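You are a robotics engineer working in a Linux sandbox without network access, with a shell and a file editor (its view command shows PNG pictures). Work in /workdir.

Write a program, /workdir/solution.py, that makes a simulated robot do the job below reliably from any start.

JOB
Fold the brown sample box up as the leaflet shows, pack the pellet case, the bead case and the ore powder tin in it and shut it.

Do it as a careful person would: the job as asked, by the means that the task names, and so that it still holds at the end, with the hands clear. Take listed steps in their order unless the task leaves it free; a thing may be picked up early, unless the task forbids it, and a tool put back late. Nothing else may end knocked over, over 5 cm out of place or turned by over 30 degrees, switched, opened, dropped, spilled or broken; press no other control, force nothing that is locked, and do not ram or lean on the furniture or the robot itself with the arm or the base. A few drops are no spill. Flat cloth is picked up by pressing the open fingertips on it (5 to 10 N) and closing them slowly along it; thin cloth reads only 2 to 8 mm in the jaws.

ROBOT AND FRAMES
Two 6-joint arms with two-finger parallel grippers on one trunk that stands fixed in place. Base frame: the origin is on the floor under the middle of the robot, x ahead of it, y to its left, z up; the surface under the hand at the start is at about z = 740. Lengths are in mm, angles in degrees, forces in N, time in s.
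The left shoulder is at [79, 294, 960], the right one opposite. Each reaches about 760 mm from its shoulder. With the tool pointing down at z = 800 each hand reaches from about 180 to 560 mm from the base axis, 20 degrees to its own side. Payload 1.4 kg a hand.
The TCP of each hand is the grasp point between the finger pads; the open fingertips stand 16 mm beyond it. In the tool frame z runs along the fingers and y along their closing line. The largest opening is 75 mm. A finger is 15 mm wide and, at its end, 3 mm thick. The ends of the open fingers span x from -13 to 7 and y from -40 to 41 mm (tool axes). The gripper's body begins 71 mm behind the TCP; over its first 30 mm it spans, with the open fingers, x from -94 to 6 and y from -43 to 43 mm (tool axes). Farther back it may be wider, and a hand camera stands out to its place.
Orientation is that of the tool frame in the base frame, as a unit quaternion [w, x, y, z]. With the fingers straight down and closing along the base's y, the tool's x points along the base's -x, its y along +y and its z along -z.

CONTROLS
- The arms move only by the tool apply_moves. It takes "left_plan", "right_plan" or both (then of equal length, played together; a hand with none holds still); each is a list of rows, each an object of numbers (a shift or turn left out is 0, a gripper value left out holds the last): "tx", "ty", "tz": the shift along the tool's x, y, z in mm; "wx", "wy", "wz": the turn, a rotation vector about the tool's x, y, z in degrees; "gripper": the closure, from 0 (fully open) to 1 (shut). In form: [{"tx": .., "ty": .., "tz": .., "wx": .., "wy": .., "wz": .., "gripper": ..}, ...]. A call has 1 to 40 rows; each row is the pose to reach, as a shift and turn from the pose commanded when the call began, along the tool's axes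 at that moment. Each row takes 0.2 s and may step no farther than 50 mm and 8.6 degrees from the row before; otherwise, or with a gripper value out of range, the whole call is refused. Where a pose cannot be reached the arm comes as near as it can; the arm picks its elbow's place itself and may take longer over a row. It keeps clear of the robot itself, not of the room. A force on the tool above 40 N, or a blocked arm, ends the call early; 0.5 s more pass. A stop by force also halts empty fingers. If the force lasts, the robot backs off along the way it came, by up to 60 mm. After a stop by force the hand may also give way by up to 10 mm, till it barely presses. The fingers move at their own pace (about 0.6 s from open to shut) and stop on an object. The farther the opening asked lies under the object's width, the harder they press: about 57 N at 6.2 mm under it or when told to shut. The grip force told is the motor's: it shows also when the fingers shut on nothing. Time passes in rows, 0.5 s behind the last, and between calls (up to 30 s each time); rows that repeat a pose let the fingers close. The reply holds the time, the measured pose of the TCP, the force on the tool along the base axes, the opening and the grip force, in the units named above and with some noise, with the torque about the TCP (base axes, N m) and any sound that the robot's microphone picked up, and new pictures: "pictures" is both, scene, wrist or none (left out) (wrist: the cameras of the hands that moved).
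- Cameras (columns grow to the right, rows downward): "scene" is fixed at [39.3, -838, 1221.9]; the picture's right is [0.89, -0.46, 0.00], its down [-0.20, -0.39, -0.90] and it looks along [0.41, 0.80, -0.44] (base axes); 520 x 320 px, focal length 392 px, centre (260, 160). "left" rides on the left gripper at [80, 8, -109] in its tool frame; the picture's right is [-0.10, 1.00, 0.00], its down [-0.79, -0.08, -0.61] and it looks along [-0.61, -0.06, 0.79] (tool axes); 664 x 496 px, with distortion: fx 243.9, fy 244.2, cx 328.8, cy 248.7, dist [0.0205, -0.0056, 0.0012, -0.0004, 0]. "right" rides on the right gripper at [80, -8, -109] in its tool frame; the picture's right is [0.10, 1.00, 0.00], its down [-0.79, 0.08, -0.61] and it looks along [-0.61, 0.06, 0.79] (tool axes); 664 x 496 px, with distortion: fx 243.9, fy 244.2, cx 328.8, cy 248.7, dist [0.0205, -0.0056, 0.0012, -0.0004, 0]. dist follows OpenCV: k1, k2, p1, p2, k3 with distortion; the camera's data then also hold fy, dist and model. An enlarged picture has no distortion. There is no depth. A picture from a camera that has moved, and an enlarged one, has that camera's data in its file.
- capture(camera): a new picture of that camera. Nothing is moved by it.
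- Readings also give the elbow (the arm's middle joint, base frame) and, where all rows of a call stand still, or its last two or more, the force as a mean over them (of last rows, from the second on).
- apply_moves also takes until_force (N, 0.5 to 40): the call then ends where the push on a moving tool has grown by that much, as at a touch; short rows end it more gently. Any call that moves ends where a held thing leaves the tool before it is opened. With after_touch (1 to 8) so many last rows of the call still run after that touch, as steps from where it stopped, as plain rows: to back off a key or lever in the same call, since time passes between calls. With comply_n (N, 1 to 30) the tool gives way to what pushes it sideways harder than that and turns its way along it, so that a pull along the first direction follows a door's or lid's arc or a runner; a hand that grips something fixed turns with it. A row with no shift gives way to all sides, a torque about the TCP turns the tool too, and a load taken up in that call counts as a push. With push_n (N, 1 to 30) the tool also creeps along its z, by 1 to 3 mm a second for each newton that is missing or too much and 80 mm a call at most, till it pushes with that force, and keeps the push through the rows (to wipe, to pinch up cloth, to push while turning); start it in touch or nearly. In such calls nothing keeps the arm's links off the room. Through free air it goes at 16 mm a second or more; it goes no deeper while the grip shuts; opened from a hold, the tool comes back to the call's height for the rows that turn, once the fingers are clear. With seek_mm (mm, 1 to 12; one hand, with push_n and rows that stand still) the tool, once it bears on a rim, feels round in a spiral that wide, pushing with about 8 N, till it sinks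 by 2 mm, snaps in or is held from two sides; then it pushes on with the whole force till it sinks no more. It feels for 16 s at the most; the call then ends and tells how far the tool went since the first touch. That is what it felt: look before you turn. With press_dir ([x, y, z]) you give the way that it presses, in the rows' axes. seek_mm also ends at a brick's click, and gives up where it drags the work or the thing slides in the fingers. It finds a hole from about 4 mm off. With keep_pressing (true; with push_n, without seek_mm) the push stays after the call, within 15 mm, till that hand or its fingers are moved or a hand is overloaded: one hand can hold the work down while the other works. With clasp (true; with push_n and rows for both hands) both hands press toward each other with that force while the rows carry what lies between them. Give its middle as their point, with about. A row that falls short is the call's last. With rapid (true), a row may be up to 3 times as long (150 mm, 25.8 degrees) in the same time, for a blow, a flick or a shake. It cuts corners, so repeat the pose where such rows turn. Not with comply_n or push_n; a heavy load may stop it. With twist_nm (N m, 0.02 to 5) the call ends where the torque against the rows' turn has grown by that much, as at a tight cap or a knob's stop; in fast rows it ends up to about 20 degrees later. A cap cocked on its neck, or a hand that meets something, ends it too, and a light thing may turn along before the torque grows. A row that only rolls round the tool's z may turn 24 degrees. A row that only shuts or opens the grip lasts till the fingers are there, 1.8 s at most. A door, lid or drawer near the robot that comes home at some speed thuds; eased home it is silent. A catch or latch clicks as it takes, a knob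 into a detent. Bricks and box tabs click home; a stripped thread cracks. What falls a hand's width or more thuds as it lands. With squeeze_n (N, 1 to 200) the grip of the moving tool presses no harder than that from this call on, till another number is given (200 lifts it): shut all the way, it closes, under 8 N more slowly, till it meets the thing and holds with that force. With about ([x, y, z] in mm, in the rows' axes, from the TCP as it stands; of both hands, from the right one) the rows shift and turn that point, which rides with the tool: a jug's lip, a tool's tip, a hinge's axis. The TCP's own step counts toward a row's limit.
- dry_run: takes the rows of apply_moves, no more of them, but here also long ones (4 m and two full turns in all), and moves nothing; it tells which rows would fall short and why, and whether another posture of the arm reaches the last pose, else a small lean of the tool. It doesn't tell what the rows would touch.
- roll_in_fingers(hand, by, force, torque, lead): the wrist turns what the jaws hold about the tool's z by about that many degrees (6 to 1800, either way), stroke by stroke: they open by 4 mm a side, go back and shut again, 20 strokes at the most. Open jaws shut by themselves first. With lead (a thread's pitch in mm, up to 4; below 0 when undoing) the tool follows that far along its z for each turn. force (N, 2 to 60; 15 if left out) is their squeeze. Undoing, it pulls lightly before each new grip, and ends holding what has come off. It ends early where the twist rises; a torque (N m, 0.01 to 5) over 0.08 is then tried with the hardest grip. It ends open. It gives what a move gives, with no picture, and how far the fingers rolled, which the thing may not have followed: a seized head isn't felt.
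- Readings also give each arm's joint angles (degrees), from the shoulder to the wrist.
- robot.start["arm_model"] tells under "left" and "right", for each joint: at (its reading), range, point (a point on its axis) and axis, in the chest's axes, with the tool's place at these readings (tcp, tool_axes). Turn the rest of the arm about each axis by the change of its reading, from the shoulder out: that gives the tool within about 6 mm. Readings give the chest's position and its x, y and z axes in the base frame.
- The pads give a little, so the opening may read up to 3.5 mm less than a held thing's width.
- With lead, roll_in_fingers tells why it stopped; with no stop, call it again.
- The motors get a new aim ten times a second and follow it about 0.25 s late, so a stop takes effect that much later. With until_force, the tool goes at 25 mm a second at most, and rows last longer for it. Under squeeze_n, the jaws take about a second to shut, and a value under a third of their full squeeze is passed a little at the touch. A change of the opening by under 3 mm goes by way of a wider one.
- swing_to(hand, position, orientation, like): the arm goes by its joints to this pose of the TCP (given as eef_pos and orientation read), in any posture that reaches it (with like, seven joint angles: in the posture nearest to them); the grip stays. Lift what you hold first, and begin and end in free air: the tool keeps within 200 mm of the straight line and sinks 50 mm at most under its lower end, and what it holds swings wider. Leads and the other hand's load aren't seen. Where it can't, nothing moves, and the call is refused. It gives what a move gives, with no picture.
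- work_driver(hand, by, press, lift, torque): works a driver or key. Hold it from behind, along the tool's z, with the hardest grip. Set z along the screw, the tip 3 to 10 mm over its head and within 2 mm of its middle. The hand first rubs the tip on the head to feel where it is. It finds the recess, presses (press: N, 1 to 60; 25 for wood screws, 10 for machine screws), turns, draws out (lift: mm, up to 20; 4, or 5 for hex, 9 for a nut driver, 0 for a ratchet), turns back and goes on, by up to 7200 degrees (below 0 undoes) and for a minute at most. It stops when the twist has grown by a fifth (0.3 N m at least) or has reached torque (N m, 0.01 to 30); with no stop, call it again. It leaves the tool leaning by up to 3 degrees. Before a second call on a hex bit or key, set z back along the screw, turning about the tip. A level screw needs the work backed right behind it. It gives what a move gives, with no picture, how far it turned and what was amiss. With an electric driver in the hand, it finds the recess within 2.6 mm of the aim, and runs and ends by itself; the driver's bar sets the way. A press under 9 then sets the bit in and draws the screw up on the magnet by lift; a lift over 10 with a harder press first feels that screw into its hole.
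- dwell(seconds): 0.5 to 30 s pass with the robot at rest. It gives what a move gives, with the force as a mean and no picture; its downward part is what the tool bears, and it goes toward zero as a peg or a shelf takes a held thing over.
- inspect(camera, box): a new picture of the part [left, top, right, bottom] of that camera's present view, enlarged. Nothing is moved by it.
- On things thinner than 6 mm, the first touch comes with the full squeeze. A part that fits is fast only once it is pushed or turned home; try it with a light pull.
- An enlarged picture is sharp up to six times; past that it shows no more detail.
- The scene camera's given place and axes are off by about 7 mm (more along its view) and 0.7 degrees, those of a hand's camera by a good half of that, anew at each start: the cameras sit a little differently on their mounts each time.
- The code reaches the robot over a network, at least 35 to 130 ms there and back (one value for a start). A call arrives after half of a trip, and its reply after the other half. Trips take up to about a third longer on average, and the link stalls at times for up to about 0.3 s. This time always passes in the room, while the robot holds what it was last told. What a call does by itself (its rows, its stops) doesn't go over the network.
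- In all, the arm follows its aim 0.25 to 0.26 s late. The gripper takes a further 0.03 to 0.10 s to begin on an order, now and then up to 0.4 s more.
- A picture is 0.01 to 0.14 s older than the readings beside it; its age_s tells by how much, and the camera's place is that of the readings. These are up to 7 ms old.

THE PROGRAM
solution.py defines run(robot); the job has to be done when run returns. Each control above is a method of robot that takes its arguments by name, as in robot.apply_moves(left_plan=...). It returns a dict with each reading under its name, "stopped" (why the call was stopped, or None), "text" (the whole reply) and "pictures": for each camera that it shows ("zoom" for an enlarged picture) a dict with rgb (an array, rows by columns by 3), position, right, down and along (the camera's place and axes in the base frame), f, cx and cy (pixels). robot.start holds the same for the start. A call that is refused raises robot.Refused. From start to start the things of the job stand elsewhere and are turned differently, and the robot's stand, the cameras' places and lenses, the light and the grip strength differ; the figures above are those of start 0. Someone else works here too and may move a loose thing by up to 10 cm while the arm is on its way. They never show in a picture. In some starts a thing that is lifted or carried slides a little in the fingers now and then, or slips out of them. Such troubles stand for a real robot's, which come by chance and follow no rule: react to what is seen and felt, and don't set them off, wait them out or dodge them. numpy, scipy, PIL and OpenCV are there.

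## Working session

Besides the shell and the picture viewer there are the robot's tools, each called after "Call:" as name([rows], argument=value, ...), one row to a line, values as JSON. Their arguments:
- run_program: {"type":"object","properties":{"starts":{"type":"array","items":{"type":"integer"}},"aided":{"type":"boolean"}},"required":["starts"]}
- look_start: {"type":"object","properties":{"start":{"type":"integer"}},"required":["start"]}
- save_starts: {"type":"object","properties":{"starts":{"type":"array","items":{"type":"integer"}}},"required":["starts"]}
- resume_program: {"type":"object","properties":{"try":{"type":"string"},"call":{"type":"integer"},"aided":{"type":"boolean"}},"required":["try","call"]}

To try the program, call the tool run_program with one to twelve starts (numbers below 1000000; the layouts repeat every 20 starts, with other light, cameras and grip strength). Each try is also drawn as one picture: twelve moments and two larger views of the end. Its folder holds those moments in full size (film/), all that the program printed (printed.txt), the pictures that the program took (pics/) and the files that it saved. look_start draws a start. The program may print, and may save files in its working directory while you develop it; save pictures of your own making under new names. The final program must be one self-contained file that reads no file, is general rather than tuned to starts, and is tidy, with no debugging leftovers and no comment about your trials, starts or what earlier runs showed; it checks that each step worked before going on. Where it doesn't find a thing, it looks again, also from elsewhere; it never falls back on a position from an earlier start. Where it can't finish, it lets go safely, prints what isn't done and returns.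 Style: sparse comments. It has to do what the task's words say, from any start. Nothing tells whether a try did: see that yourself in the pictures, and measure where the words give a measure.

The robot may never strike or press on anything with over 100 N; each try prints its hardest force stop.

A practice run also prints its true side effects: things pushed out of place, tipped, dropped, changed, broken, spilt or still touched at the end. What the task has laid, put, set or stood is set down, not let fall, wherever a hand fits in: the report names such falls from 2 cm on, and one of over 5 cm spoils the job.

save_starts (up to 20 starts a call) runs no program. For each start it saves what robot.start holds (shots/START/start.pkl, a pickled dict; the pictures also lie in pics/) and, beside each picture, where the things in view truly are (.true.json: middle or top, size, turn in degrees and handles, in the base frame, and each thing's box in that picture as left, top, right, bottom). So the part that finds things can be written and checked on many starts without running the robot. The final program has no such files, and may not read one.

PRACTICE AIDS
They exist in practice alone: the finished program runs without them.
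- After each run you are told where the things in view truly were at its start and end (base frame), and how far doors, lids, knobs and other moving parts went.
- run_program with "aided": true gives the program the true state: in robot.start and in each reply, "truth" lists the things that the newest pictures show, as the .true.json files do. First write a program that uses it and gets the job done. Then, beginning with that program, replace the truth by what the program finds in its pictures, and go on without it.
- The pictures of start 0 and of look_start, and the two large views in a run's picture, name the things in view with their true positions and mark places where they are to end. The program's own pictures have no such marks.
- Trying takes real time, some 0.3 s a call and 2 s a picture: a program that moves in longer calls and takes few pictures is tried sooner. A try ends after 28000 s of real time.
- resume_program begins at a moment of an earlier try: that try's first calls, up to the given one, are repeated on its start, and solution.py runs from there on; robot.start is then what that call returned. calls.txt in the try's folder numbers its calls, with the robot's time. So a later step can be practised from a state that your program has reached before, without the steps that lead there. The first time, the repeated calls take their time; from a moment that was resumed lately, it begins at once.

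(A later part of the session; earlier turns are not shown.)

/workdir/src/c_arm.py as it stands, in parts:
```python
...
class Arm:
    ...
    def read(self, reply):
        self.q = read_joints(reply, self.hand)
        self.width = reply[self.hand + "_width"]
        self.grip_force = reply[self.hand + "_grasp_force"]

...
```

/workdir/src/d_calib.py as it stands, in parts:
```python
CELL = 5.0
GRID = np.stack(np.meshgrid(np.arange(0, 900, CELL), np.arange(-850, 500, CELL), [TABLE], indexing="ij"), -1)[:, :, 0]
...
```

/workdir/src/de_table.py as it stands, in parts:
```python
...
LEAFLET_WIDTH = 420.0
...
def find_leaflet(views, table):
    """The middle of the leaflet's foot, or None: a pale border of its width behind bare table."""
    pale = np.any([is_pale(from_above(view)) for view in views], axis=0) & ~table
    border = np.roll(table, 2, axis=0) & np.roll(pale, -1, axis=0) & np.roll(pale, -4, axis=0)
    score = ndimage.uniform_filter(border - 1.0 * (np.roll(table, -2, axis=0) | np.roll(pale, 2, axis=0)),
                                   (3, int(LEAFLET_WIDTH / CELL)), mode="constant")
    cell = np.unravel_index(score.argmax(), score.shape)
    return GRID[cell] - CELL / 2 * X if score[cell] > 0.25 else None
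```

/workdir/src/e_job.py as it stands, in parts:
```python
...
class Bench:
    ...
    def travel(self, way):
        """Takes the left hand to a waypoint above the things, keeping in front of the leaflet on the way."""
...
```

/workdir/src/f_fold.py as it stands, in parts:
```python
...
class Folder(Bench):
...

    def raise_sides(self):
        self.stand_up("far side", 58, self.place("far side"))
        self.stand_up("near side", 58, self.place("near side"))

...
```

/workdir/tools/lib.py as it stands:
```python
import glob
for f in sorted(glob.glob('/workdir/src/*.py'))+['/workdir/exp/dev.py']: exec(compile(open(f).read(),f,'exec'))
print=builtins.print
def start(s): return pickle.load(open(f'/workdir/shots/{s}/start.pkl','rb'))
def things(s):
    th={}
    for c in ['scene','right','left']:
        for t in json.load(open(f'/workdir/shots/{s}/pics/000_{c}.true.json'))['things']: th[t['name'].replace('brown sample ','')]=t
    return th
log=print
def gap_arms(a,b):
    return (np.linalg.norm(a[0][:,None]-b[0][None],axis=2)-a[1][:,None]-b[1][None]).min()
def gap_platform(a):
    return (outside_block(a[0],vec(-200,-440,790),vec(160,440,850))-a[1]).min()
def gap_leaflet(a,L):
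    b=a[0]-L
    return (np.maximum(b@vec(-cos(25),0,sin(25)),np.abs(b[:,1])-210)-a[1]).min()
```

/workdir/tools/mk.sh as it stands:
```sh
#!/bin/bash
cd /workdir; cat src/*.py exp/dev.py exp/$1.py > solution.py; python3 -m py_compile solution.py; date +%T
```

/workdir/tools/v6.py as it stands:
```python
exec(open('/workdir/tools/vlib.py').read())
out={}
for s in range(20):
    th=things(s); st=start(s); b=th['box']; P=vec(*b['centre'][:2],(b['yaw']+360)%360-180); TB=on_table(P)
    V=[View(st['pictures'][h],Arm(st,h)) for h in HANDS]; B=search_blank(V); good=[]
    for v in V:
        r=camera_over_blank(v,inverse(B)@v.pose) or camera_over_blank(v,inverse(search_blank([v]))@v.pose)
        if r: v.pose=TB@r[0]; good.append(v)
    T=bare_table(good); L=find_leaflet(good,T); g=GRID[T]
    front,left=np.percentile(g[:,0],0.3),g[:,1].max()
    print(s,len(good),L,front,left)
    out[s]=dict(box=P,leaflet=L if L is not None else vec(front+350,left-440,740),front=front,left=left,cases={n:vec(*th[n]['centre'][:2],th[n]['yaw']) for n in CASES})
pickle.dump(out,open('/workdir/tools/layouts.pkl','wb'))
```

```bash
cd /workdir; python3 - <<'E'
import re
p='src/de_table.py'; s=open(p).read()
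s=s.replace("""                                   (3, int(LEAFLET_WIDTH / CELL)), mode="constant")
""","""                                   (3, int(LEAFLET_WIDTH / CELL)), mode="constant") * (np.abs(GRID[..., 1]) < 450)
""")
open(p,'w').write(s)
p='src/f_fold.py'; s=open(p).read()
s=s.replace("""    def raise_sides(self):
""","""    def raise_sides(self):
        self.travel(PARKED["left"])
""")
open(p,'w').write(s)
E
python3 tools/v6.py; time python3 tools/pre.py 0
```

```text
0 2 [ 557.5 -135.   740. ] 220.0 300.0
1 2 None 170.0 295.0
2 2 [ 562.5 -180.   740. ] 220.0 250.0
3 2 None 315.0 295.0
4 2 [ 657.5 -140.   740. ] 315.0 300.0
5 2 [ 657.5 -185.   740. ] 315.0 245.0
6 2 [ 507.5 -135.   740. ] 175.0 300.0
7 2 [ 557.5 -280.   740. ] 220.0 150.0
8 2 [ 657.5 -185.   740. ] 310.0 250.0
9 2 None 220.0 200.0
10 2 [ 557.5 -135.   740. ] 220.0 295.0
11 2 [ 647.5 -315.   740. ] 315.0 200.0
12 2 [ 612.5 -260.   740. ] 270.0 200.0
13 2 [ 507.5 -230.   740. ] 170.0 200.0
14 2 None 265.0 200.0
15 2 [ 607.5 -135.   740. ] 265.0 295.0
16 2 [ 507.5 -230.   740. ] 195.0 200.0
17 1 [ 642.5 -445.   740. ] 170.0 295.0
18 2 [ 557.5 -185.   740. ] 220.0 250.0
19 2 [ 612.5 -280.   740. ] 265.0 155.0
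layout 0 [ 557.5 -135.   740. ] 220.0 300.0
    bead case -> [ 404.  -132.    38.5] lean 18
    ore powder tin -> [440.  -65.   38.2] lean 18
    pellet case -> [368.  -65.   52.2] lean 18
   t [20, 37, 64, 217, 310, 383, 662, 701, 770, 815] calls 295 pics 76
    raise_sides:119>stand_up:111>prise:85 miss -2
    raise_lid_rim:251>stand_up:111>prise:85 miss -2
    raise_back:268 miss -5
    raise_back:269 miss -3
    pack:127>carry:69>travel:97 miss -2
    shut_lid:296 miss -5
real	0m8.478s
user	0m8.539s
sys	0m0.037s
```

```bash
cd /workdir; sed -i 's/leaflet=L if L is not None else/leaflet=L if L is not None and s!=17 else/; s/front+350,left-440/front+340,left-435/' tools/v6.py; python3 tools/v6.py >/dev/null; echo "MAXFAIL = 2" > exp/full.py; time python3 tools/pre.py "*range(1,20)" 2>&1 | grep -v "miss -[2-5]$" | cut -c1-170
```

```text
layout 1 [ 510. -140.  740.] 170.0 295.0
    bead case -> [ 391.5 -132.    37.5] lean 18
    ore powder tin -> [427.5 -65.   37.2] lean 18
    pellet case -> [355.5 -65.   51. ] lean 18
   t [20, 37, 64, 218, 326, 399, 679, 717, 781, 825] calls 297 pics 78
layout 2 [ 562.5 -180.   740. ] 220.0 250.0
    pellet case -> [465.  215.   78.1] lean 18
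    ore powder tin -> [510.  110.   67.1] lean 18
    bead case -> [ 404.  -132.    38.5] lean 18
    ore powder tin -> [440.  -65.   38.2] lean 18
    pellet case -> [368.  -65.   52.2] lean 18
   t [23, 68, 95, 248, 341, 414, 693, 732, 798, 843] calls 308 pics 80
layout 3 [ 655. -140.  740.] 315.0 295.0
    bead case -> [ 398.5 -132.    38.1] lean 18
    ore powder tin -> [435.9 -63.6 133.7] lean 30
    pellet case -> [362.5 -65.   51.6] lean 18
   t [19, 39, 66, 219, 311, 385, 661, 699, 772, 817] calls 295 pics 75
    raise_sides:119>stand_up:111>prise:85 miss -7
layout 4 [ 657.5 -140.   740. ] 315.0 300.0
  TROUBLE pack the hand does not get at the bead case ['pack:126']
   t [19, 39, 66, 219, 312, 385, 662, 700, 744] calls 273 pics 65
    raise_sides:119>stand_up:111>prise:85 miss -7
layout 5 [ 657.5 -185.   740. ] 315.0 245.0
    pellet case -> [420.  185.   72.3] lean 18
    bead case -> [ 401.3 -133.8   58.1] lean 38
    ore powder tin -> [435.9 -63.6 133.7] lean 30
    pellet case -> [362.5 -65.  115.6] lean 18
   t [19, 51, 78, 231, 324, 397, 674, 712, 789, 834] calls 302 pics 77
    raise_sides:119>stand_up:111>prise:85 miss -7
layout 6 [ 507.5 -135.   740. ] 175.0 300.0
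    bead case -> [ 390.2 -132.    37.4] lean 18
    ore powder tin -> [426.2 -65.   37.1] lean 18
    pellet case -> [354.2 -65.   50.9] lean 18
   t [20, 39, 66, 220, 328, 401, 688, 726, 795, 839] calls 295 pics 80
    clear_room:120>settle:140>slide:127 cmd-platform -24
    clear_room:120>settle:140>slide:127 platform -16
layout 7 [ 557.5 -280.   740. ] 220.0 150.0
    pellet case -> [255.  110.   -2.2] lean 18
    bead case -> [525.   80.   64.7] lean 18
    ore powder tin -> [602.  109.6  78.6] lean 30
    bead case -> [ 404.  -132.    38.5] lean 18
    ore powder tin -> [441.4 -63.6 134.2] lean 30
    pellet case -> [368.  -65.   52.2] lean 18
   t [19, 85, 112, 265, 357, 430, 710, 748, 819, 863] calls 316 pics 82
layout 8 [ 657.5 -185.   740. ] 310.0 250.0
    pellet case -> [450.  215.   77.7] lean 18
    bead case -> [ 398.5 -132.    38.1] lean 18
    ore powder tin -> [435.9 -63.6 133.8] lean 30
    pellet case -> [362.5 -65.   51.7] lean 18
   t [23, 54, 81, 234, 327, 400, 677, 715, 792, 836] calls 302 pics 77
    raise_sides:119>stand_up:111>prise:85 miss -7
layout 9 [ 560. -235.  740.] 220.0 200.0
    pellet case -> [300.  140.   32.3] lean 18
    bead case -> [480.  125.   67.4] lean 18
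    ore powder tin -> [555.  140.   72.1] lean 18
    bead case -> [ 404.  -132.    38.5] lean 18
    ore powder tin -> [440.  -65.   38.1] lean 18
    pellet case -> [368.  -65.   52.1] lean 18
   t [19, 83, 110, 263, 355, 428, 708, 746, 808, 853] calls 314 pics 82
layout 10 [ 557.5 -135.   740. ] 220.0 295.0
    bead case -> [ 404.  -132.    38.5] lean 18
    ore powder tin -> [440.  -65.   38.2] lean 18
    pellet case -> [368.  -65.   52.2] lean 18
   t [20, 38, 65, 218, 310, 383, 663, 701, 772, 816] calls 294 pics 76
    clear_room:120>settle:140>slide:127 cmd-platform 20
    pack:127>carry:77 leaflet 4
    pack:127>carry:78 leaflet 4
    pack:127>carry:87 leaflet 4
layout 11 [ 647.5 -315.   740. ] 315.0 200.0
    pellet case -> [555.  155.   73.7] lean 18
    bead case -> [586.8  79.2  67.3] lean 30
    ore powder tin -> [601.7 -11.   60.1] lean 30
    bead case -> [ 400.1 -133.2   54.1] lean 30
    ore powder tin -> [435.1 -68.3   9.7] lean 38
    pellet case -> [362.5 -65.  115.7] lean 18
   t [19, 85, 112, 265, 358, 431, 708, 746, 813, 858] calls 316 pics 81
    raise_sides:119>stand_up:111>prise:85 miss -7
layout 12 [ 612.5 -260.   740. ] 270.0 200.0
    pellet case -> [555.   50.   63.2] lean 18
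    bead case -> [631.9 154.5  75.7] lean 30
    bead case -> [ 380.1 -133.2   52.4] lean 30
    ore powder tin -> [414.5 -65.   40.2] lean 18
    pellet case -> [342.5 -65.  117.7] lean 18
   t [19, 71, 98, 251, 343, 417, 693, 732, 803, 847] calls 311 pics 79
    raise_back:268 miss -6
layout 13 [ 507.5 -230.   740. ] 170.0 200.0
    pellet case -> [465.  110.   64.9] lean 18
    bead case -> [ 390.2 -132.    37.4] lean 18
    ore powder tin -> [426.2 -65.   37.1] lean 18
    pellet case -> [354.2 -65.   50.9] lean 18
   t [19, 54, 81, 235, 343, 416, 703, 741, 805, 850] calls 303 pics 82
    clear_room:120>settle:140>slide:127 cmd-platform -11
    clear_room:120>settle:140>slide:127 platform 6
layout 14 [ 605. -235.  740.] 265.0 200.0
    bead case -> [315.  140.   41.9] lean 18
    ore powder tin -> [495.  125.   68.1] lean 18
    bead case -> [ 378.5 -132.    36.4] lean 18
    ore powder tin -> [414.5 -65.   40.2] lean 18
    pellet case -> [341.9 -68.3 -10.3] lean 38
   t [22, 70, 97, 250, 342, 416, 692, 731, 792, 837] calls 307 pics 79
    raise_back:268 miss -6
layout 15 [ 607.5 -135.   740. ] 265.0 295.0
    bead case -> [ 378.5 -132.    36.4] lean 18
    ore powder tin -> [414.5 -65.   40.2] lean 18
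    pellet case -> [342.5 -65.   49.7] lean 18
   t [23, 41, 68, 221, 313, 386, 663, 701, 770, 815] calls 295 pics 75
    raise_back:268 miss -6
layout 16 [ 507.5 -230.   740. ] 195.0 200.0
    bead case -> [495.   95.   64.8] lean 18
    ore powder tin -> [555.  155.   85.7] lean 18
    bead case -> [ 390.2 -132.    37.4] lean 18
    ore powder tin -> [426.2 -65.   37.1] lean 18
    pellet case -> [354.2 -65.   50.9] lean 18
   t [19, 74, 101, 256, 364, 437, 723, 761, 828, 872] calls 311 pics 84
    clear_room:120>settle:140>slide:127 cmd-platform 19
layout 17 [ 510. -140.  740.] 170.0 295.0
    bead case -> [ 391.5 -132.    37.5] lean 18
    ore powder tin -> [427.5 -65.   37.2] lean 18
    pellet case -> [355.5 -65.   51. ] lean 18
   t [23, 41, 68, 223, 330, 403, 683, 721, 792, 836] calls 298 pics 78
    clear_room:120>settle:140>slide:127 cmd-platform 19
layout 18 [ 557.5 -185.   740. ] 220.0 250.0
    bead case -> [ 404.  -132.    38.5] lean 18
    ore powder tin -> [440.  -65.   38.1] lean 18
    pellet case -> [368.  -65.   52.1] lean 18
   t [19, 37, 64, 217, 309, 382, 662, 700, 767, 811] calls 295 pics 76
layout 19 [ 612.5 -280.   740. ] 265.0 155.0
    pellet case -> [510.   95.   65.5] lean 18
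    bead case -> [585.  110.   70.1] lean 18
    bead case -> [ 378.5 -132.    36.4] lean 18
    ore powder tin -> [415.2 -68.3  12.2] lean 38
    pellet case -> [342.5 -65.   49.7] lean 18
   t [22, 71, 98, 251, 344, 417, 694, 732, 796, 840] calls 309 pics 79
    raise_back:268 miss -6
real	3m21.812s
user	3m20.069s
sys	0m0.123s
```

```bash
cd /workdir
tools/mk.sh full
```

```text
04:15:27
```

Call:
run_program(starts=[0,2], aided=true)

```text
start 0: the program ran to its end; ended at 438 s after 210 calls; force stops 0; side effects: sample box left side is still touched; picture: runs/054_start0/film.png
truly, at the start (base frame, mm): brown sample box middle [387.0, -86.0, 741.0], turned -175.0 degrees; pellet case middle [370.0, 231.0, 749.0], turned 29.0 degrees; brown sample box inside top [387.0, -88.0, 743.0], turned -175.0 degrees; bead case middle [542.0, 243.0, 749.0], turned -145.0 degrees; ore powder tin middle [607.0, 152.0, 749.0], turned -128.0 degrees; brown sample box inner wall middle [371.0, 88.0, 741.0], turned to -0.0 degrees (shut 90.0, open 0.0); brown sample box right side middle [277.0, -96.0, 741.0], turned to -0.0 degrees (shut 90.0, open 0.0); brown sample box right front ear middle [266.0, 18.0, 741.0], turned to -0.0 degrees (shut 90.0, open 0.0); brown sample box wall top middle [374.0, 59.0, 741.0], turned to -0.0 degrees (shut 90.0, open 0.0); brown sample box front wall middle [376.0, 29.0, 741.0], turned to -0.0 degrees (shut 90.0, open 0.0); brown sample box right back ear middle [288.0, -211.0, 741.0], turned to 0.0 degrees (shut 90.0, open 0.0); brown sample box left front ear middle [486.0, 39.0, 741.0], turned to -0.0 degrees (shut 90.0, open 0.0); brown sample box back wall middle [398.0, -201.0, 741.0], turned to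 -0.0 degrees (shut 90.0, open 0.0); brown sample box left side middle [497.0, -76.0, 741.0], turned to -0.0 degrees (shut 90.0, open 0.0); brown sample box right lid wing middle [308.0, -324.0, 741.0], turned to 0.0 degrees (shut 90.0, open 0.0); brown sample box left back ear middle [508.0, -190.0, 741.0], turned to 0.0 degrees (shut 90.0, open 0.0)
truly, at the end (base frame, mm): brown sample box middle [377.0, -123.0, 741.0], turned 180.0 degrees; pellet case middle [370.0, 231.0, 749.0], turned 29.0 degrees; brown sample box inside top [377.0, -125.0, 743.0], turned 180.0 degrees; bead case middle [542.0, 243.0, 749.0], turned -145.0 degrees; ore powder tin middle [607.0, 152.0, 749.0], turned -128.0 degrees; brown sample box left back ear middle [435.0, -210.0, 771.0], turned to 88.4 degrees (shut 90.0, open 0.0); brown sample box left side middle [464.0, -123.0, 768.0], turned to 82.9 degrees (shut 90.0, open 0.0); brown sample box back wall middle [377.0, -239.0, 741.0], turned to 0.1 degrees (shut 90.0, open 0.0); brown sample box left front ear middle [436.0, -30.0, 771.0], turned to 75.3 degrees (shut 90.0, open 0.0); brown sample box inner wall middle [377.0, 28.0, 798.0], turned to -0.6 degrees (shut 90.0, open 0.0); brown sample box right front ear middle [310.0, -30.0, 776.0], turned to 75.3 degrees (shut 90.0, open 0.0); brown sample box right back ear middle [311.0, -210.0, 776.0], turned to 87.6 degrees (shut 90.0, open 0.0); brown sample box wall top middle [377.0, 13.0, 773.0], turned to 27.5 degrees (shut 90.0, open 0.0); sample box leaflet middle [627.0, -130.0, 885.0], turned -90.0 degrees; brown sample box front wall middle [377.0, -11.0, 756.0], turned to 32.1 degrees (shut 90.0, open 0.0); brown sample box left lid wing middle [477.0, -353.0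, 742.0], turned to 0.2 degrees (shut 90.0, open 0.0)
truly, parts that move: brown sample box inner wall turns from 90 (shut) to 0 (open) degrees: -0 at the start, -0.6 to 13.2 on the way, -0.6 at the end; brown sample box right side turns from 90 (shut) to 0 (open) degrees: -0 at the start, -0 to 131.7 on the way, 69.8 at the end; brown sample box right front ear turns from 90 (shut) to 0 (open) degrees: -0 at the start, -0 to 150.1 on the way, 75.3 at the end; brown sample box wall top turns from 90 (shut) to 0 (open) degrees: -0 at the start, -0.2 to 58.7 on the way, 27.5 at the end; brown sample box front wall turns from 90 (shut) to 0 (open) degrees: -0 at the start, -0 to 90.5 on the way, 32.1 at the end; brown sample box right back ear turns from 90 (shut) to 0 (open) degrees: 0 at the start, 0 to 168.9 on the way, 87.6 at the end; brown sample box left front ear turns from 90 (shut) to 0 (open) degrees: -0 at the start, -1.4 to 149.5 on the way, 75.3 at the end; brown sample box back wall turns from 90 (shut) to 0 (open) degrees: -0 at the start, -1.6 to 0.7 on the way, 0.1 at the end
While locking the front wall: the box does not look as it should.
While locking the front wall: the box does not look as it should.

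start 2: the program ran to its end; ended at 832 s after 378 calls; force stops 2, the hardest at 40 N; side effects: none; picture: runs/054_start2/film.png
truly, at the start (base frame, mm): brown sample box middle [371.0, -190.0, 741.0], turned 174.0 degrees; pellet case middle [437.0, 143.0, 749.0], turned -131.0 degrees; brown sample box inside top [370.0, -192.0, 743.0], turned 174.0 degrees; bead case middle [597.0, 161.0, 749.0], turned -63.0 degrees; ore powder tin middle [486.0, 36.0, 749.0], turned 159.0 degrees; brown sample box right side middle [260.0, -179.0, 741.0], turned to -0.0 degrees (shut 90.0, open 0.0); brown sample box right front ear middle [273.0, -64.0, 741.0], turned to -0.0 degrees (shut 90.0, open 0.0); brown sample box front wall middle [383.0, -75.0, 741.0], turned to -0.0 degrees (shut 90.0, open 0.0); clean marker middle [273.0, 500.0, 749.0], turned -90.0 degrees; brown sample box right back ear middle [249.0, -293.0, 741.0], turned to 0.0 degrees (shut 90.0, open 0.0); brown sample box wall top middle [386.0, -46.0, 741.0], turned to -0.0 degrees (shut 90.0, open 0.0); brown sample box back wall middle [358.0, -306.0, 741.0], turned to -0.0 degrees (shut 90.0, open 0.0); brown sample box inner wall middle [389.0, -16.0, 741.0], turned to -0.0 degrees (shut 90.0, open 0.0); brown sample box left side middle [481.0, -202.0, 741.0], turned to -0.0 degrees (shut 90.0, open 0.0); brown sample box left front ear middle [492.0, -88.0, 741.0], turned to -0.0 degrees (shut 90.0, open 0.0); cloth tray middle [456.0, 479.0, 755.0], turned -90.0 degrees
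truly, at the end (base frame, mm): brown sample box middle [397.0, -94.0, 741.0], turned 178.0 degrees; pellet case middle [510.0, 141.0, 749.0], turned -128.0 degrees; brown sample box inside top [397.0, -96.0, 743.0], turned 178.0 degrees; bead case middle [597.0, 161.0, 749.0], turned -63.0 degrees; ore powder tin middle [555.0, 81.0, 749.0], turned 162.0 degrees; brown sample box wall top middle [400.0, -9.0, 795.0], turned to 79.8 degrees (shut 90.0, open 0.0); brown sample box lid flap middle [385.0, -380.0, 848.0], turned to 84.7 degrees (shut 90.0, open 0.0); brown sample box inner wall middle [400.0, -12.0, 770.0], turned to 99.3 degrees (shut 90.0, open 0.0); brown sample box front wall middle [400.0, -5.0, 768.0], turned to 89.6 degrees (shut 90.0, open 0.0); brown sample box right side middle [313.0, -91.0, 768.0], turned to 91.2 degrees (shut 90.0, open 0.0); brown sample box left side middle [480.0, -98.0, 768.0], turned to 90.9 degrees (shut 90.0, open 0.0); brown sample box right lid wing middle [307.0, -302.0, 816.0], turned to 85.1 degrees (shut 90.0, open 0.0); brown sample box lid middle [388.0, -310.0, 795.0], turned to -1.3 degrees (shut 90.0, open 0.0); brown sample box right back ear middle [339.0, -179.0, 767.0], turned to 87.7 degrees (shut 90.0, open 0.0); brown sample box left lid wing middle [469.0, -308.0, 816.0], turned to 86.9 degrees (shut 90.0, open 0.0); brown sample box left back ear middle [447.0, -183.0, 768.0], turned to 88.7 degrees (shut 90.0, open 0.0)
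truly, parts that move: brown sample box right side turns from 90 (shut) to 0 (open) degrees: -0 at the start, -0 to 131.4 on the way, 91.2 at the end; brown sample box right front ear turns from 90 (shut) to 0 (open) degrees: -0 at the start, -0.1 to 152.3 on the way, 89.6 at the end; brown sample box front wall turns from 90 (shut) to 0 (open) degrees: -0 at the start, -0 to 90.5 on the way, 89.6 at the end; brown sample box right back ear turns from 90 (shut) to 0 (open) degrees: 0 at the start, 0 to 168.2 on the way, 87.7 at the end; brown sample box wall top turns from 90 (shut) to 0 (open) degrees: -0 at the start, -0.2 to 95.6 on the way, 79.8 at the end; brown sample box back wall turns from 90 (shut) to 0 (open) degrees: -0 at the start, -1.1 to 23.8 on the way, 23.8 at the end; brown sample box inner wall turns from 90 (shut) to 0 (open) degrees: -0 at the start, -0 to 111 on the way, 99.3 at the end; brown sample box left side turns from 90 (shut) to 0 (open) degrees: -0 at the start, -0 to 135 on the way, 90.9 at the end
While raising the sides: an arm was held up.
While raising the sides: an arm was held up.
```

```bash
cd /workdir; for d in $(ls -d runs/* | sort | tail -2); do echo $d; cut -c1-200 $d/out.txt; done
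```

```text
runs/054_start0
== look_round #0 t0 04:16:01 
calib [390.1 -86.7   5.1] miss [0.1 0.3 0.4 0.2 0.1 0.2 0.2 0.2] 1s
#12 t20 pellet case [374. 228.   0.] e [ 4. -3.] uv [ 11.9 314.9]
#12 t20 bead case [546.  240.6  36. ] e [ 4.  -2.4] uv [184.4 312.2]
#12 t20 ore powder tin [609.  149.6   0. ] e [ 2.  -2.4] uv [239.  215.9]
== clear_room #12 t20 04:16:38 [ 562.5 -130.   740. ]
#18 t42 slide:941 r [ 379.7 -126.8    0.8] e [ 2.7 -0.8 -0.2]  s0.98 d1.6
== look_closely #18 t42 04:17:00 
calib [ 379.8 -127.1    0.9] miss [0.2 0.3 0.4 0.6 0.3 0.3 0.4 0.3 0.3 0.7 0.2 0.3 0.3 0.3 0.5 0.4 0.4 0.4] 2s
== raise_sides #33 t70 04:17:41 
#37 t81 stand_up:1067 r [ 380.3 -127.3    0.9] e [ 3.3 -1.3 -0.1]  s0.98 d1.3 FS=1(0)
#44 t98 stand_up:1067 r [ 380.6 -127.3    1. ] e [ 3.6 -1.3 -0. ]  s0.98 d1.4 FS=6(5)
#51 t114 stand_up:1067 r [ 376.  -128.3    1.3] e [ 3.  -1.3  0.3]  s0.98 d1.3 FS=21(20)
#61 t136 stand_up:1067 r [ 369.3 -127.     1. ] e [ 3.3 -2.   0. ]  s0.98 d1.4 FS=71(71)
#63 t138 stand_up:1067 r [ 369.2 -126.5    1. ] e [ 3.2 -1.5  0. ]  s0.98 d1.3 NS=2(1)
#70 t155 stand_up:1067 r [ 367.4 -126.3    1.2] e [ 3.4 -1.3  0.2]  s0.97 d1.4 NS=12(10)
#77 t171 stand_up:1067 r [ 373.2 -126.2    0.3] e [ 3.2 -1.2 -0.7]  s0.98 d1.3 NS=20(22)
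#84 t188 stand_up:1067 r [ 378.4 -126.4   -0.2] e [ 3.4 -1.4 -0.2]  s0.98 d1.4 NS=22(30)
#94 t209 stand_up:1067 r [ 375.2 -127.9   -0.9] e [ 4.2 -0.9  0.1]  s0.98 d1.3 NS=70(70)
== fold_ears #94 t209 04:20:30 
#100 t222 fold_ear:1113 r [ 370.7 -133.3   -1.4] e [ 1.7 -1.3 -0.4]  s0.96 d1.4 NBE=2(0)
#104 t233 fold_ear:1119 r [ 373.5 -132.5   -1.5] e [ 4.5 -0.5 -0.5]  s0.98 d1.2 NBE=88(88)
#107 t237 fold_ears:1134 r [ 373.7 -132.1   -1.2] e [ 4.7 -0.1 -0.2]  s0.92 d1.2 NS=68(70)
#112 t245 fold_ear:1113 r [ 378.7 -131.2   -0.9] e [ 5.7 -0.2  0.1]  s0.96 d1.2 FBE=-1(-1)
#116 t256 fold_ear:1119 r [ 376.4 -130.9   -1.4] e [ 3.4  0.1 -0.4]  s0.95 d1.2 FBE=85(89)
#119 t259 fold_ears:1134 r [ 375.3 -130.8   -1.4] e [ 2.3  1.2 -0.4]  s0.96 d1.2 FS=69(71)
#125 t269 fold_ear:1113 l [ 369.6 -131.5   -1.5] e [ 1.6 -1.5 -0.5]  s0.89 d1.5 NFE=2(0)
#129 t280 fold_ear:1119 l [ 370.8 -131.8   -1.5] e [ 2.8 -1.8 -0.5]  s0.94 d1.3 NFE=75(76)
#132 t283 fold_ears:1134 l [ 370.2 -131.2   -1.3] e [ 2.2 -1.2 -0.3]  s0.90 d1.3 NS=70(70)
#137 t291 fold_ear:1113 l [ 365.3 -131.5   -1.8] e [ 1.3 -2.5  0.2]  s0.97 d1.3 FFE=-2(-1)
#141 t302 fold_ear:1119 l [ 367.  -132.    -1.6] e [ 3.  -3.   0.4]  s0.96 d1.2 FFE=79(76)
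#144 t306 fold_ears:1134 l [ 366.3 -132.2   -1.9] e [ 2.3 -3.2  0.1]  s0.93 d1.3 FS=72(71)
== fold_front #144 t306 04:23:10 
#149 t311 fold_front:1195 l [ 366.8 -130.1   -2. ] e [ 2.8 -2.1 -0. ]  s0.97 d1.2
#163 t344 fold_front:1202 l [362.1 -97.3  -2. ] e [ 3.1 -3.3 -0. ]  s0.98 d1.3 front=45(46) top=24(23) FFE=79(86)
#182 t378 fold_front:1206 l [373.3 -99.6  -4.2] e [14.3 -3.6 -3.2]  s0.26 d2.0 front=77(29) top=80(28) inner=99(-1) FS=89(71) FFE=89(76) NS=89(70) NFE=89(76)
#184 t380 fold_front:1206 l [ 374.1 -100.9   -4.3] e [15.1 -4.9 -3.3]  s0.26 d2.1 front=77(29) top=80(28) inner=100(-1) FS=89(71) FFE=89(76) NS=89(70) NFE=89(76)
#186 t386 fold_front:1206 l [350.3 -99.7   1.4] e [-8.7 -3.7  2.4]  s0.54 d1.7 front=87(29) top=80(28) inner=100(-1) FS=89(71) FFE=89(76) NS=88(70) NFE=89(76)
PRINT While locking the front wall: the box does not look as it should.
== fold_front #189 t390 04:25:35 
#194 t408 slide:941 r [ 382.  -125.8   -0.6] e [ 5.  -1.8 -0.6]  s0.52 d1.8 top=80(28) inner=100(-1) FS=89(71) NS=89(70)
#196 t410 slide:941 r [ 381.6 -125.9   -0.5] e [ 4.6 -1.9 -0.5]  s0.52 d1.8 top=80(28) inner=100(-1) FS=89(71) NS=89(70)
#198 t415 slide:941 r [ 383.3 -125.2   -1. ] e [ 6.3 -1.2 -1. ]  s0.38 d1.7 front=89(32) top=80(28) inner=100(-1) NFE=89(75)
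PRINT While locking the front wall: the box does not look as it should.
== fold_front #200 t418 04:26:08 
#205 t428 fold_front:1195 l [ 362.  -126.3    3. ] e [-15.   -3.3   3. ]  s0.65 d4.6 front=89(32) top=80(28) FFE=89(75) NS=89(70)
#207 t432 fold_front:1195 l [ 379.7 -129.4   -0.5] e [ 2.7 -6.4 -0.5]  s0.41 d1.5 front=89(32) top=80(28) inner=100(-1) FFE=89(75) NS=89(70) NFE=89(75)
#209 t437 fold_front:1195 l [ 367.9 -128.8    2.7] e [-9.1 -5.8  2.7]  s0.52 d1.2 front=89(32) top=80(28) inner=99(-1) FFE=89(75) NFE=89(75)
urn r
  File "solution.py", line 924, in observe
    raise Trouble("the box does not look as it should")
<run_path>.Trouble: the box does not look as it should

   #210 run:1420 PEEK box 377,-123,0 t0 front=32 top=28 FS=83 FFE=75 FBE=88 NFE=75 NBE=88
runs/054_start2
== look_round #0 t0 04:16:00 
calib [ 366.1 -189.5   -6.4] miss [0.2 0.2 0.8 0.2 0.2 0.1 0.2 0.1] 1s
#12 t23 pellet case [433.4 141.4   0. ] e [-3.6 -1.6] uv [ 29.8 336.3]
#12 t23 bead case [593.  158.6  28.5] e [-4.  -2.4] uv [186.5 371.3]
#12 t23 ore powder tin [481.8  35.    0. ] e [-4.2 -1. ] uv [ 89.8 236. ]
== clear_room #12 t23 04:16:39 [ 557.5 -180.   740. ]
#14 t30 pellet case [433.4 141.4   0. ] e [-3.6 -1.6] uv [ 29.8 336.3]
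#20 t41 pellet case [506.4 138.8   0. ] e [-3.6 -2.2] uv [102.6 341.9]
#23 t44 ore powder tin [481.4  37.2   0. ] e [-4.6  1.2] uv [ 89.2 238.2]
#29 t56 ore powder tin [549.6  79.6   0. ] e [-5.4 -0.4] uv [152.2 287.9]
#36 t76 slide:941 r [ 371.4 -147.7   -2.2] e [-4.6  0.3 -0.2]  s0.98 d1.6
== look_closely #36 t76 04:17:40 
calib [ 371.3 -149.7   -2.2] miss [0.4 0.5 1.  0.3 0.3 0.3 0.4 0.4 0.4 0.6 0.3 0.4 0.2 0.4 0.5 0.8 0.3 0.5] 3s
== raise_sides #51 t104 04:18:23 
#55 t117 stand_up:1067 r [ 372.4 -149.4   -2.2] e [-3.6 -1.4 -0.2]  s0.98 d1.3 FS=1(0)
#60 t133 slide:941 r [ 371.9 -141.9   -1.1] e [-4.1 -0.9 -0.1]  s0.98 d1.6
#62 t136 stand_up:1067 r [ 372.2 -142.4   -1.2] e [-3.8 -1.4 -0.2]  s0.98 d1.3 FS=1(0)
#69 t153 stand_up:1067 r [ 364.9 -141.9   -0.8] e [-5.1 -1.9 -0.8]  s0.98 d1.4 FS=10(10)
#76 t169 stand_up:1067 r [ 356.7 -142.7   -0.1] e [-5.3 -1.7 -0.1]  s0.98 d1.3 FS=22(22)
#86 t191 stand_up:1067 r [ 350.5 -137.6   -0.5] e [-5.5 -1.6 -0.5]  s0.97 d1.4 FS=69(68)
#88 t192 stand_up:1067 r [ 350.5 -137.7   -0.6] e [-5.5 -1.7 -0.6]  s0.97 d1.3 NS=2(1)
#93 t209 slide:941 r [ 385.8 -137.    -0.5] e [-3.2 -1.  -0.5]  s0.98 d1.6
#95 t211 stand_up:1067 r [ 384.4 -137.3   -0.3] e [-4.6 -1.3 -0.3]  s0.98 d1.3 NS=1(1)
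#102 t228 stand_up:1067 r [ 383.8 -136.3   -0.3] e [-5.2 -1.3 -0.3]  s0.98 d1.3 NS=10(9)
   #106 prise:1038 >> stopped in row 2 (right hand): the force on the tool passed its limit at 40 N (the readings are from after the stop); th []
PRINT While raising the sides: an arm was held up.
== raise_sides #109 t241 04:21:01 
#112 t245 stand_up:1067 r [ 412.5 -133.4   -0.9] e [-3.5 -1.4 -0.9]  s0.98 d1.3 FS=68(67)
#114 t246 stand_up:1067 r [ 412.5 -133.5   -0.8] e [-3.5 -1.5 -0.8]  s0.98 d1.3 NS=8(8)
#121 t264 stand_up:1067 r [ 418.5 -133.4   -1. ] e [-3.5 -1.4  0. ]  s0.97 d1.3 NS=15(15)
   #125 prise:1038 >> stopped in row 2 (right hand): the force on the tool passed its limit at 40 N (the readings are from after the stop); th []
PRINT While raising the sides: an arm was held up.
== raise_sides #128 t276 04:21:41 
#131 t280 stand_up:1067 r [ 446.2 -133.4   -3.4] e [-3.8 -1.4 -0.4]  s0.94 d1.3 FS=68(66)
#133 t282 stand_up:1067 r [ 445.5 -133.5   -3.3] e [-4.5 -1.5 -0.3]  s0.94 d1.3 NS=14(12)
#138 t299 slide:941 r [ 405.8 -133.7   -0.9] e [-4.2 -1.7 -0.9]  s0.98 d1.6
#140 t301 stand_up:1067 r [ 405.  -133.5   -0.9] e [-5.  -1.5 -0.9]  s0.98 d1.3 NS=13(13)
#147 t318 stand_up:1067 r [ 411.4 -134.6   -1.3] e [-4.6 -1.6 -0.3]  s0.97 d1.3 NS=29(23)
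#157 t339 stand_up:1067 r [ 404.  -133.3   -1.4] e [-4.  -1.3 -0.4]  s0.98 d1.3 NS=69(69)
== fold_ears #157 t339 04:23:23 
#163 t352 fold_ear:1113 r [ 399.9 -140.2   -2.4] e [-6.1 -1.2 -0.4]  s0.91 d1.4 NBE=1(0)
#167 t362 fold_ear:1119 r [ 402.  -141.1   -2.1] e [-4.  -2.1 -0.1]  s0.88 d1.5 NBE=87(88)
#170 t366 fold_ears:1134 r [ 403.1 -139.1   -2.1] e [-2.9 -0.1 -0.1]  s0.91 d1.4 NS=67(69)
#175 t375 fold_ear:1113 r [ 404.3 -140.1   -1.8] e [-2.7 -1.1  0.2]  s0.92 d1.5 FBE=4(-1)
#179 t385 fold_ear:1119 r [ 402.3 -139.4   -2.1] e [-4.7 -0.4 -0.1]  s0.95 d1.2 FBE=87(89)
#182 t389 fold_ears:1134 r [ 400.7 -139.3   -2.6] e [-5.3  0.7 -0.6]  s0.95 d1.1 FS=66(68)
#188 t399 fold_ear:1113 l [ 394.8 -139.8   -2.8] e [-6.2 -2.8 -0.8]  s0.90 d1.4 NFE=1(-0)
#192 t410 fold_ear:1119 l [ 396.8 -140.2   -2.6] e [-4.2 -3.2 -0.6]  s0.90 d1.2 NFE=78(77)
#195 t413 fold_ears:1134 l [ 396.3 -140.    -2.7] e [-4.7 -3.  -0.7]  s0.90 d1.2 NS=69(69)
#200 t421 fold_ear:1113 l [ 396.7 -139.    -2.6] e [-4.3 -3.  -0.6]  s0.91 d1.5 FFE=-0(-0)
#204 t432 fold_ear:1119 l [ 395.8 -139.1   -2.3] e [-5.2 -3.1 -0.3]  s0.97 d1.2 FFE=80(79)
#207 t435 fold_ears:1134 l [ 395.2 -139.1   -2.5] e [-5.8 -3.1 -0.5]  s0.97 d1.2 FS=69(69)
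== fold_front #207 t435 04:25:51 
#212 t441 fold_front:1195 l [ 391.7 -139.5   -2.5] e [-5.3 -3.5 -0.5]  s0.97 d1.2
#226 t474 fold_front:1202 l [390.9 -97.4  -3. ] e [-5.1 -2.4 -1. ]  s0.95 d1.3 front=31(46) top=48(21)
   #240 roll_over:1186 >>  ['heard: click, click']
#245 t508 fold_front:1206 l [398.7 -99.9  -2.5] e [-5.3 -2.9 -0.5]  s0.97 d1.2 front=91(90)
== raise_lid_rim #245 t508 04:27:57 
#248 t519 stand_up:1067 r [397.8 -98.7  -2.3] e [-6.2 -1.7 -0.3]  s0.99 d1.3 flap=0(0)
#255 t537 stand_up:1067 r [400.5 -99.8  -2.6] e [-3.5 -3.8 -0.6]  s0.99 d1.3 flap=19(17)
#262 t553 stand_up:1067 r [ 398.  -101.3   -2.4] e [-6.  -2.3 -0.4]  s0.99 d1.3 flap=37(37)
#272 t574 stand_up:1067 r [ 400.6 -103.2   -2.7] e [-4.4 -1.2 -0.7]  s0.99 d1.3 flap=75(74)
#278 t591 stand_up:1067 r [ 400.8 -104.1   -2.8] e [-5.2 -2.1 -0.8]  s0.98 d1.4 flap=90(89)
#280 t597 stand_up:1067 r [ 401.3 -104.3   -3. ] e [-4.7 -2.3 -1. ]  s0.98 d1.6 FW=0(0)
#287 t613 stand_up:1067 r [ 408.  -105.8   -2.1] e [-4.  -1.8 -0.1]  s0.97 d1.7 FW=10(11)
#294 t629 stand_up:1067 r [ 403.7 -104.4   -3.3] e [-5.3 -2.4 -0.3]  s0.97 d1.7 FW=12(14)
#301 t645 stand_up:1067 r [ 401.8 -102.8   -4.6] e [-4.2 -1.8 -0.6]  s0.98 d1.7 FW=26(30)
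#306 t661 slide:941 r [392.5 -97.5  -3.6] e [-3.5 -1.5 -0.6]  s0.98 d1.6
#308 t664 stand_up:1067 r [390.9 -98.1  -3.5] e [-5.1 -2.1 -0.5]  s0.98 d1.6 FW=26(30)
#318 t685 stand_up:1067 r [384.2 -93.5  -3.2] e [-3.8 -1.5 -0.2]  s0.98 d1.7 FW=71(70)
#324 t701 stand_up:1067 r [384.6 -93.8  -3. ] e [-4.4 -1.8 -0. ]  s0.98 d1.7 FW=87(88)
#326 t703 stand_up:1067 r [384.3 -93.6  -3. ] e [-4.7 -1.6  0. ]  s0.98 d1.7 NW=1(1)
#333 t719 stand_up:1067 r [381.7 -94.7  -4. ] e [-4.3 -1.7  0. ]  s0.97 d1.8 NW=5(6)
#340 t736 stand_up:1067 r [383.3 -93.8  -3.4] e [-4.7 -0.8 -0.4]  s0.94 d1.8 NW=25(26)
#350 t757 stand_up:1067 r [376.1 -93.4  -3.7] e [-3.9 -1.4 -0.7]  s0.98 d1.7 NW=70(71)
#355 t774 slide:941 r [393.3 -95.4  -2.8] e [-3.7 -1.4 -0.8]  s0.98 d1.6
#357 t776 stand_up:1067 r [392.5 -96.   -2.8] e [-4.5 -2.  -0.8]  s0.98 d1.7 NW=71(71)
#363 t793 stand_up:1067 r [394.1 -95.5  -2.7] e [-2.9 -1.5 -0.7]  s0.98 d1.7 NW=85(85)
== raise_back #363 t793 04:33:50 
#368 t802 raise_back:1219 r [392.9 -96.   -3.1] e [-3.1 -1.  -0.1]  s0.98 d1.7
#377 t832 raise_back:1235 l [391.7 -97.2  -2.8] e [-5.3 -3.2 -0.8]  s0.94 d1.2 back=14
    ~^^^^^^
  File "solution.py", line 1237, in raise_back
    raise Trouble("the back wall has not come up")
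<run_path>.Trouble: the back wall has not come up

   #378 run:1420 PEEK box 397,-94,-2 t0 front=90 top=80 inner=99 lid=-1 flap=85 FS=91 FW=87 FBE=89 NS=91 NW=85 NBE=88
```

```bash
cd /workdir; grep -E "^#1(4[5-9]|[5-7][0-9]|8[0-2]) " runs/054_start0/all.txt | cut -c1-150; echo; grep -E "^#2(2[4-9]|[3][0-9]|4[0-5]) " runs/054_start2/all.txt | cut -c1-150; ls runs/054_start0/film; ls runs/054_start0/pics | wc -l
```

```text
#145 t307 hold_side:1088 r [ 99.3 -29.7  72.5] e [-2.7  0.3 -2.5] r1 F [ 0. -0.  1.] w 51.8 g 0
#146 t309 hold_side:1089 r [ 98.6 -30.   24.1] e [-3.4  0.   0.1] r0 F [-0.  0. -0.] w 51.8 g 0
#147 t310 hold_side:1090 r [ 87.  -29.5  24.5] e [0.  0.5 0.5] r1 F [-0.  1. -1.] w 2.2 g 57
#148 t311 hold_side:1092 r [ 86.7 -30.5  23.5] e [-0.3 -0.5 -0.5] r1 F [ -0.   1. -13.] w 2.2 g 57
#149 t311 fold_front:1195 l [ 366.8 -130.1   -2. ] e [ 2.8 -2.1 -0. ]  s0.97 d1.2
#150 t312 rise:852 l [ 45.5 107.5  93.9] e [ 0.2  0.3 -1.1] r0 F [-0.  1.  3.] w 0.0 g 42
#151 t318 raise_front:1146 l [  9.8 210.9  86.6] e [-2.2 -0.7 -1.1] r0 F [-0.  1.  2.] w 50.2 g 0
#152 t320 raise_front:1147 l [  8.  210.7  29.4] e [-4.  -1.  -1.3] r1 F [0. 1. 1.] w 50.2 g 0
#152 t320 raise_front:1147 r [ 86.2 -31.3  54.4] e [-0.3  0.6  0.4] r1 F [ 0. -0.  1.] w 1.9 g 58
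#153 t321 raise_front:1148 l [ 11.6 167.2  28.8] e [-0.4  0.6 -1.8] r0 F [ 1. -2. -2.] w 50.2 g 0
#153 t321 raise_front:1148 r [ 85.2 -30.7  73.9] e [-1.3  1.3 -2.1] r1 F [-0. -1.  2.] w 1.9 g 57
#154 t322 raise_front:1149 l [ 11.3 159.6  48.7] e [-0.7  1.9 -2. ] r1 F [ 1. -3. -1.] w 50.4 g 1
#154 t322 raise_front:1149 r [ 87.2 -31.8  48. ] e [ 0.7  0.2 -1. ] r0 F [-0.  1. -1.] w 2.2 g 57
#155 t324 raise_front:1151 r [ 82.4 -30.1  24.8] e [-1.8  1.9  0.7] r1 F [  0.   0. -14.] w 2.2 g 57
#156 t326 raise_front:1154 l [  8.4 165.9  49.7] e [ -3.6   9.7 -14.9] r3 F [-0. -2.  3.] w 2.2 g 57
#157 t329 raise_front:1156 l [ 8.2 96.2 92.7] e [-3.8  7.3 -2. ] r2 F [ 0. -2.  0.] w 1.9 g 57
#158 t331 raise_front:1157 l [10.5 41.5 75.1] e [-1.5  4.1  4.8] r1 F [ 1. -2. -5.] w 30.5 g 1
#159 t334 raise_front:1158 l [ 10.2 133.3  77. ] e [-1.8  0.8 -2. ] r1 F [-0.  1.  3.] w 30.5 g 0
#160 t335 rise:852 l [ 11.4 132.3 114.5] e [-0.6 -0.3 -0.5] r0 F [-1.  2.  4.] w 30.5 g 0
#161 t338 fold_front:1198 r [78.8  1.5 24.3] e [-4.2 -0.5  0.2] r1 F [  0.   1. -14.] w 2.2 g 57
#162 t344 fold_front:1201 l [ -9.6  81.5 149.2] e [ 0.4  1.5 -0.8] r0 F [ 0.  0. -0.] w 0.0 g 39
#163 t344 fold_front:1202 l [362.1 -97.3  -2. ] e [ 3.1 -3.3 -0. ]  s0.98 d1.3 front=45(46) top=24(23) FFE=79(86)
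#164 t347 roll_over:1178 l [-79.3 153.5 108.9] e [-1.5 -1.2 -0.3] r0 F [-2.  4.  7.] w 73.9 g 0
#165 t348 roll_over:1179 l [-78.  152.7  59.3] e [-0.3 -2.   0.1] r0 F [-1.  1.  1.] w 73.7 g 0
#166 t351 roll_over:1180 l [-84.1  45.2  52.7] e [-8.3  0.6 -9.1] r3 F [-1.  0.  1.] w 73.9 g 0
#167 t352 roll_over:1182 l [-60.   40.9  52.1] e [-3.3 -1.  -5. ] r1 F [ 2.  0. -1.] w 63.8 g 0
#168 t353 roll_over:1182 l [-58.3  42.9  41.4] e [-1.4  3.9 -9.1] r1 F [ 1.  0. -1.] w 60.0 g 0
#169 t354 roll_over:1182 l [-58.4  50.5  31.1] e [ -0.5  10.4 -11.7] r2 F [ 1.  1. -2.] w 60.0 g 1
#170 t355 roll_over:1182 l [-78.6  69.9  23.9] e [-11.9  21.2 -12.1] r6 F [-0.  1. -2.] w 73.9 g 0
#171 t358 roll_over:1182 l [-71.4 102.7  19.9] e [-15.2  30.1 -13.7] r7 F [0. 0. 0.] w 73.9 g 0
#172 t360 roll_over:1182 l [-50.1 108.9  17.9] e [-14.9  28.7 -13.4] r8 F [ 1.  0. -0.] w 60.0 g 0
#173 t360 roll_over:1182 l [-45.2 102.6  14.7] e [-12.   29.6 -11.4] r7 F [ 0. -0.  1.] w 36.0 g 0
#174 t362 roll_over:1182 l [-34.3  85.9  12.7] e [-2.4  7.9 -5.8] r4 F [ 1. -1. -2.] w 22.8 g 0
#175 t363 roll_over:1184 l [-39.6  86.7  12.7] e [-8.4  5.2 -7.4] r2 F [1. 0. 4.] w 2.4 g 57
#176 t365 roll_over:1185 l [-40.5  88.7   6.2] e [ -9.3   7.3 -13.9] r3 F [-1.  1. -9.] w 2.9 g 9
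#177 t368 roll_over:1186 l [-32.8  87.7  15.3] e [-1.6  6.3 -4.8] r3 F [-1. -0.  5.] w 40.1 g 0
#178 t370 rise:852 l [-28.5  80.6  98.8] e [ 2.7 -0.8 -1.2] r2 F [-0.  0.  3.] w 40.1 g 0
#179 t372 release_side:1102 r [101.8 -28.6  31.1] e [-1.   1.9  2. ] r0 F [ 0. -1.  0.] w 52.1 g 0
#180 t373 rise:852 r [103.2 -29.7  80.4] e [0.3 0.9 0.4] r1 F [-0. -1.  2.] w 52.1 g 0
#181 t378 fold_front:1205 l [-11.4  79.8 148. ] e [-1.4 -0.2 -2. ] r1 F [-0. -0. -0.] w 0.2 g 0
#182 t378 fold_front:1206 l [373.3 -99.6  -4.2] e [14.3 -3.6 -3.2]  s0.26 d2.0 front=77(29) top=80(28) inner=99(-1) FS=89(71) FFE=89(76) NS=89(70) NFE

#224 t468 fold_front:1198 r [82.1 13.  16.7] e [-4.1 -1.  -7.8] r2 F [ -0.   0. -14.] w 2.1 g 54
#225 t474 fold_front:1201 l [ -8.5  78.2 150.4] e [ 1.5 -1.8  0.4] r0 F [ 0.  0. -1.] w 0.0 g 38
#226 t474 fold_front:1202 l [390.9 -97.4  -3. ] e [-5.1 -2.4 -1. ]  s0.95 d1.3 front=31(46) top=48(21)
#227 t477 roll_over:1178 l [-76.6 152.5 110.3] e [ 1.1 -2.2  1.1] r1 F [-1.  2.  3.] w 73.6 g 0
#228 t478 roll_over:1179 l [-78.  150.1  63.5] e [-0.2 -4.6  4.3] r2 F [ 1. -1. -2.] w 73.6 g 0
#229 t481 roll_over:1180 l [-73.7  37.9  63.1] e [ 2.1 -6.7  1.3] r1 F [-1. -0. -2.] w 73.8 g 0
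#230 t482 roll_over:1182 l [-57.2  35.2  56.9] e [-0.5 -6.6 -0.2] r1 F [ 4. -0. -4.] w 63.7 g 0
#231 t483 roll_over:1182 l [-56.6  34.1  49.2] e [ 0.3 -4.9 -1.3] r1 F [ 2.  0. -6.] w 59.8 g 0
#232 t484 roll_over:1182 l [-55.3  35.5  41.2] e [ 2.7 -4.6 -1.6] r1 F [ 1.  2. -6.] w 59.8 g 0
#233 t485 roll_over:1182 l [-59.7  43.3  38. ] e [ 6.9 -5.5  2. ] r2 F [-2.  3. -6.] w 73.8 g 0
#234 t487 roll_over:1182 l [-54.   71.7  29.8] e [ 2.2 -0.9 -3.8] r1 F [-0.  3. -3.] w 73.8 g 1
#235 t490 roll_over:1182 l [-42.6  86.8  26.3] e [-7.4  6.6 -5. ] r6 F [ 1.  3. -3.] w 60.0 g 1
#236 t491 roll_over:1182 l [-40.8  87.3  24.8] e [-7.7 14.3 -1.3] r7 F [ 1.  1. -4.] w 36.3 g 2
#237 t492 roll_over:1182 l [-42.5  81.5  25.3] e [-10.5   3.6   6.8] r5 F [ 4. -1. -9.] w 26.0 g 27
#238 t493 roll_over:1184 l [-44.   76.2  25.8] e [-12.8  -5.3   5.7] r3 F [ 4.  1. -6.] w 10.8 g 55
#239 t496 roll_over:1185 l [-43.9  74.3  22.8] e [-12.7  -7.1   2.7] r3 F [  3.   1. -19.] w 13.1 g 11
#240 t498 roll_over:1186 l [-33.5  79.   24.5] e [-2.2 -2.4  4.4] r5 F [ 1.  0. -2.] w 40.2 g 0
#241 t500 rise:852 l [-31.6  77.6 100.2] e [-0.4 -3.8  0.2] r6 F [0. 1. 2.] w 40.2 g 0
#242 t502 release_side:1102 r [104.4 -27.   24.8] e [ 1.4  0.3 -4.7] r1 F [-1. -1.  1.] w 51.8 g 0
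#243 t503 rise:852 r [103.5 -27.   75.8] e [ 0.4  0.3 -4.2] r0 F [-1. -2.  2.] w 51.8 g 0
#244 t508 fold_front:1205 l [-12.4  76.9 149. ] e [-2.4 -3.1 -1. ] r1 F [-0.  0. -0.] w 0.7 g 0
#245 t508 fold_front:1206 l [398.7 -99.9  -2.5] e [-5.3 -2.9 -0.5]  s0.97 d1.2 front=91(90)
00_0s.png
01_35s.png
02_55s.png
03_85s.png
04_112s.png
05_132s.png
06_171s.png
07_205s.png
08_258s.png
09_321s.png
10_378s.png
11_438s.png
110
```

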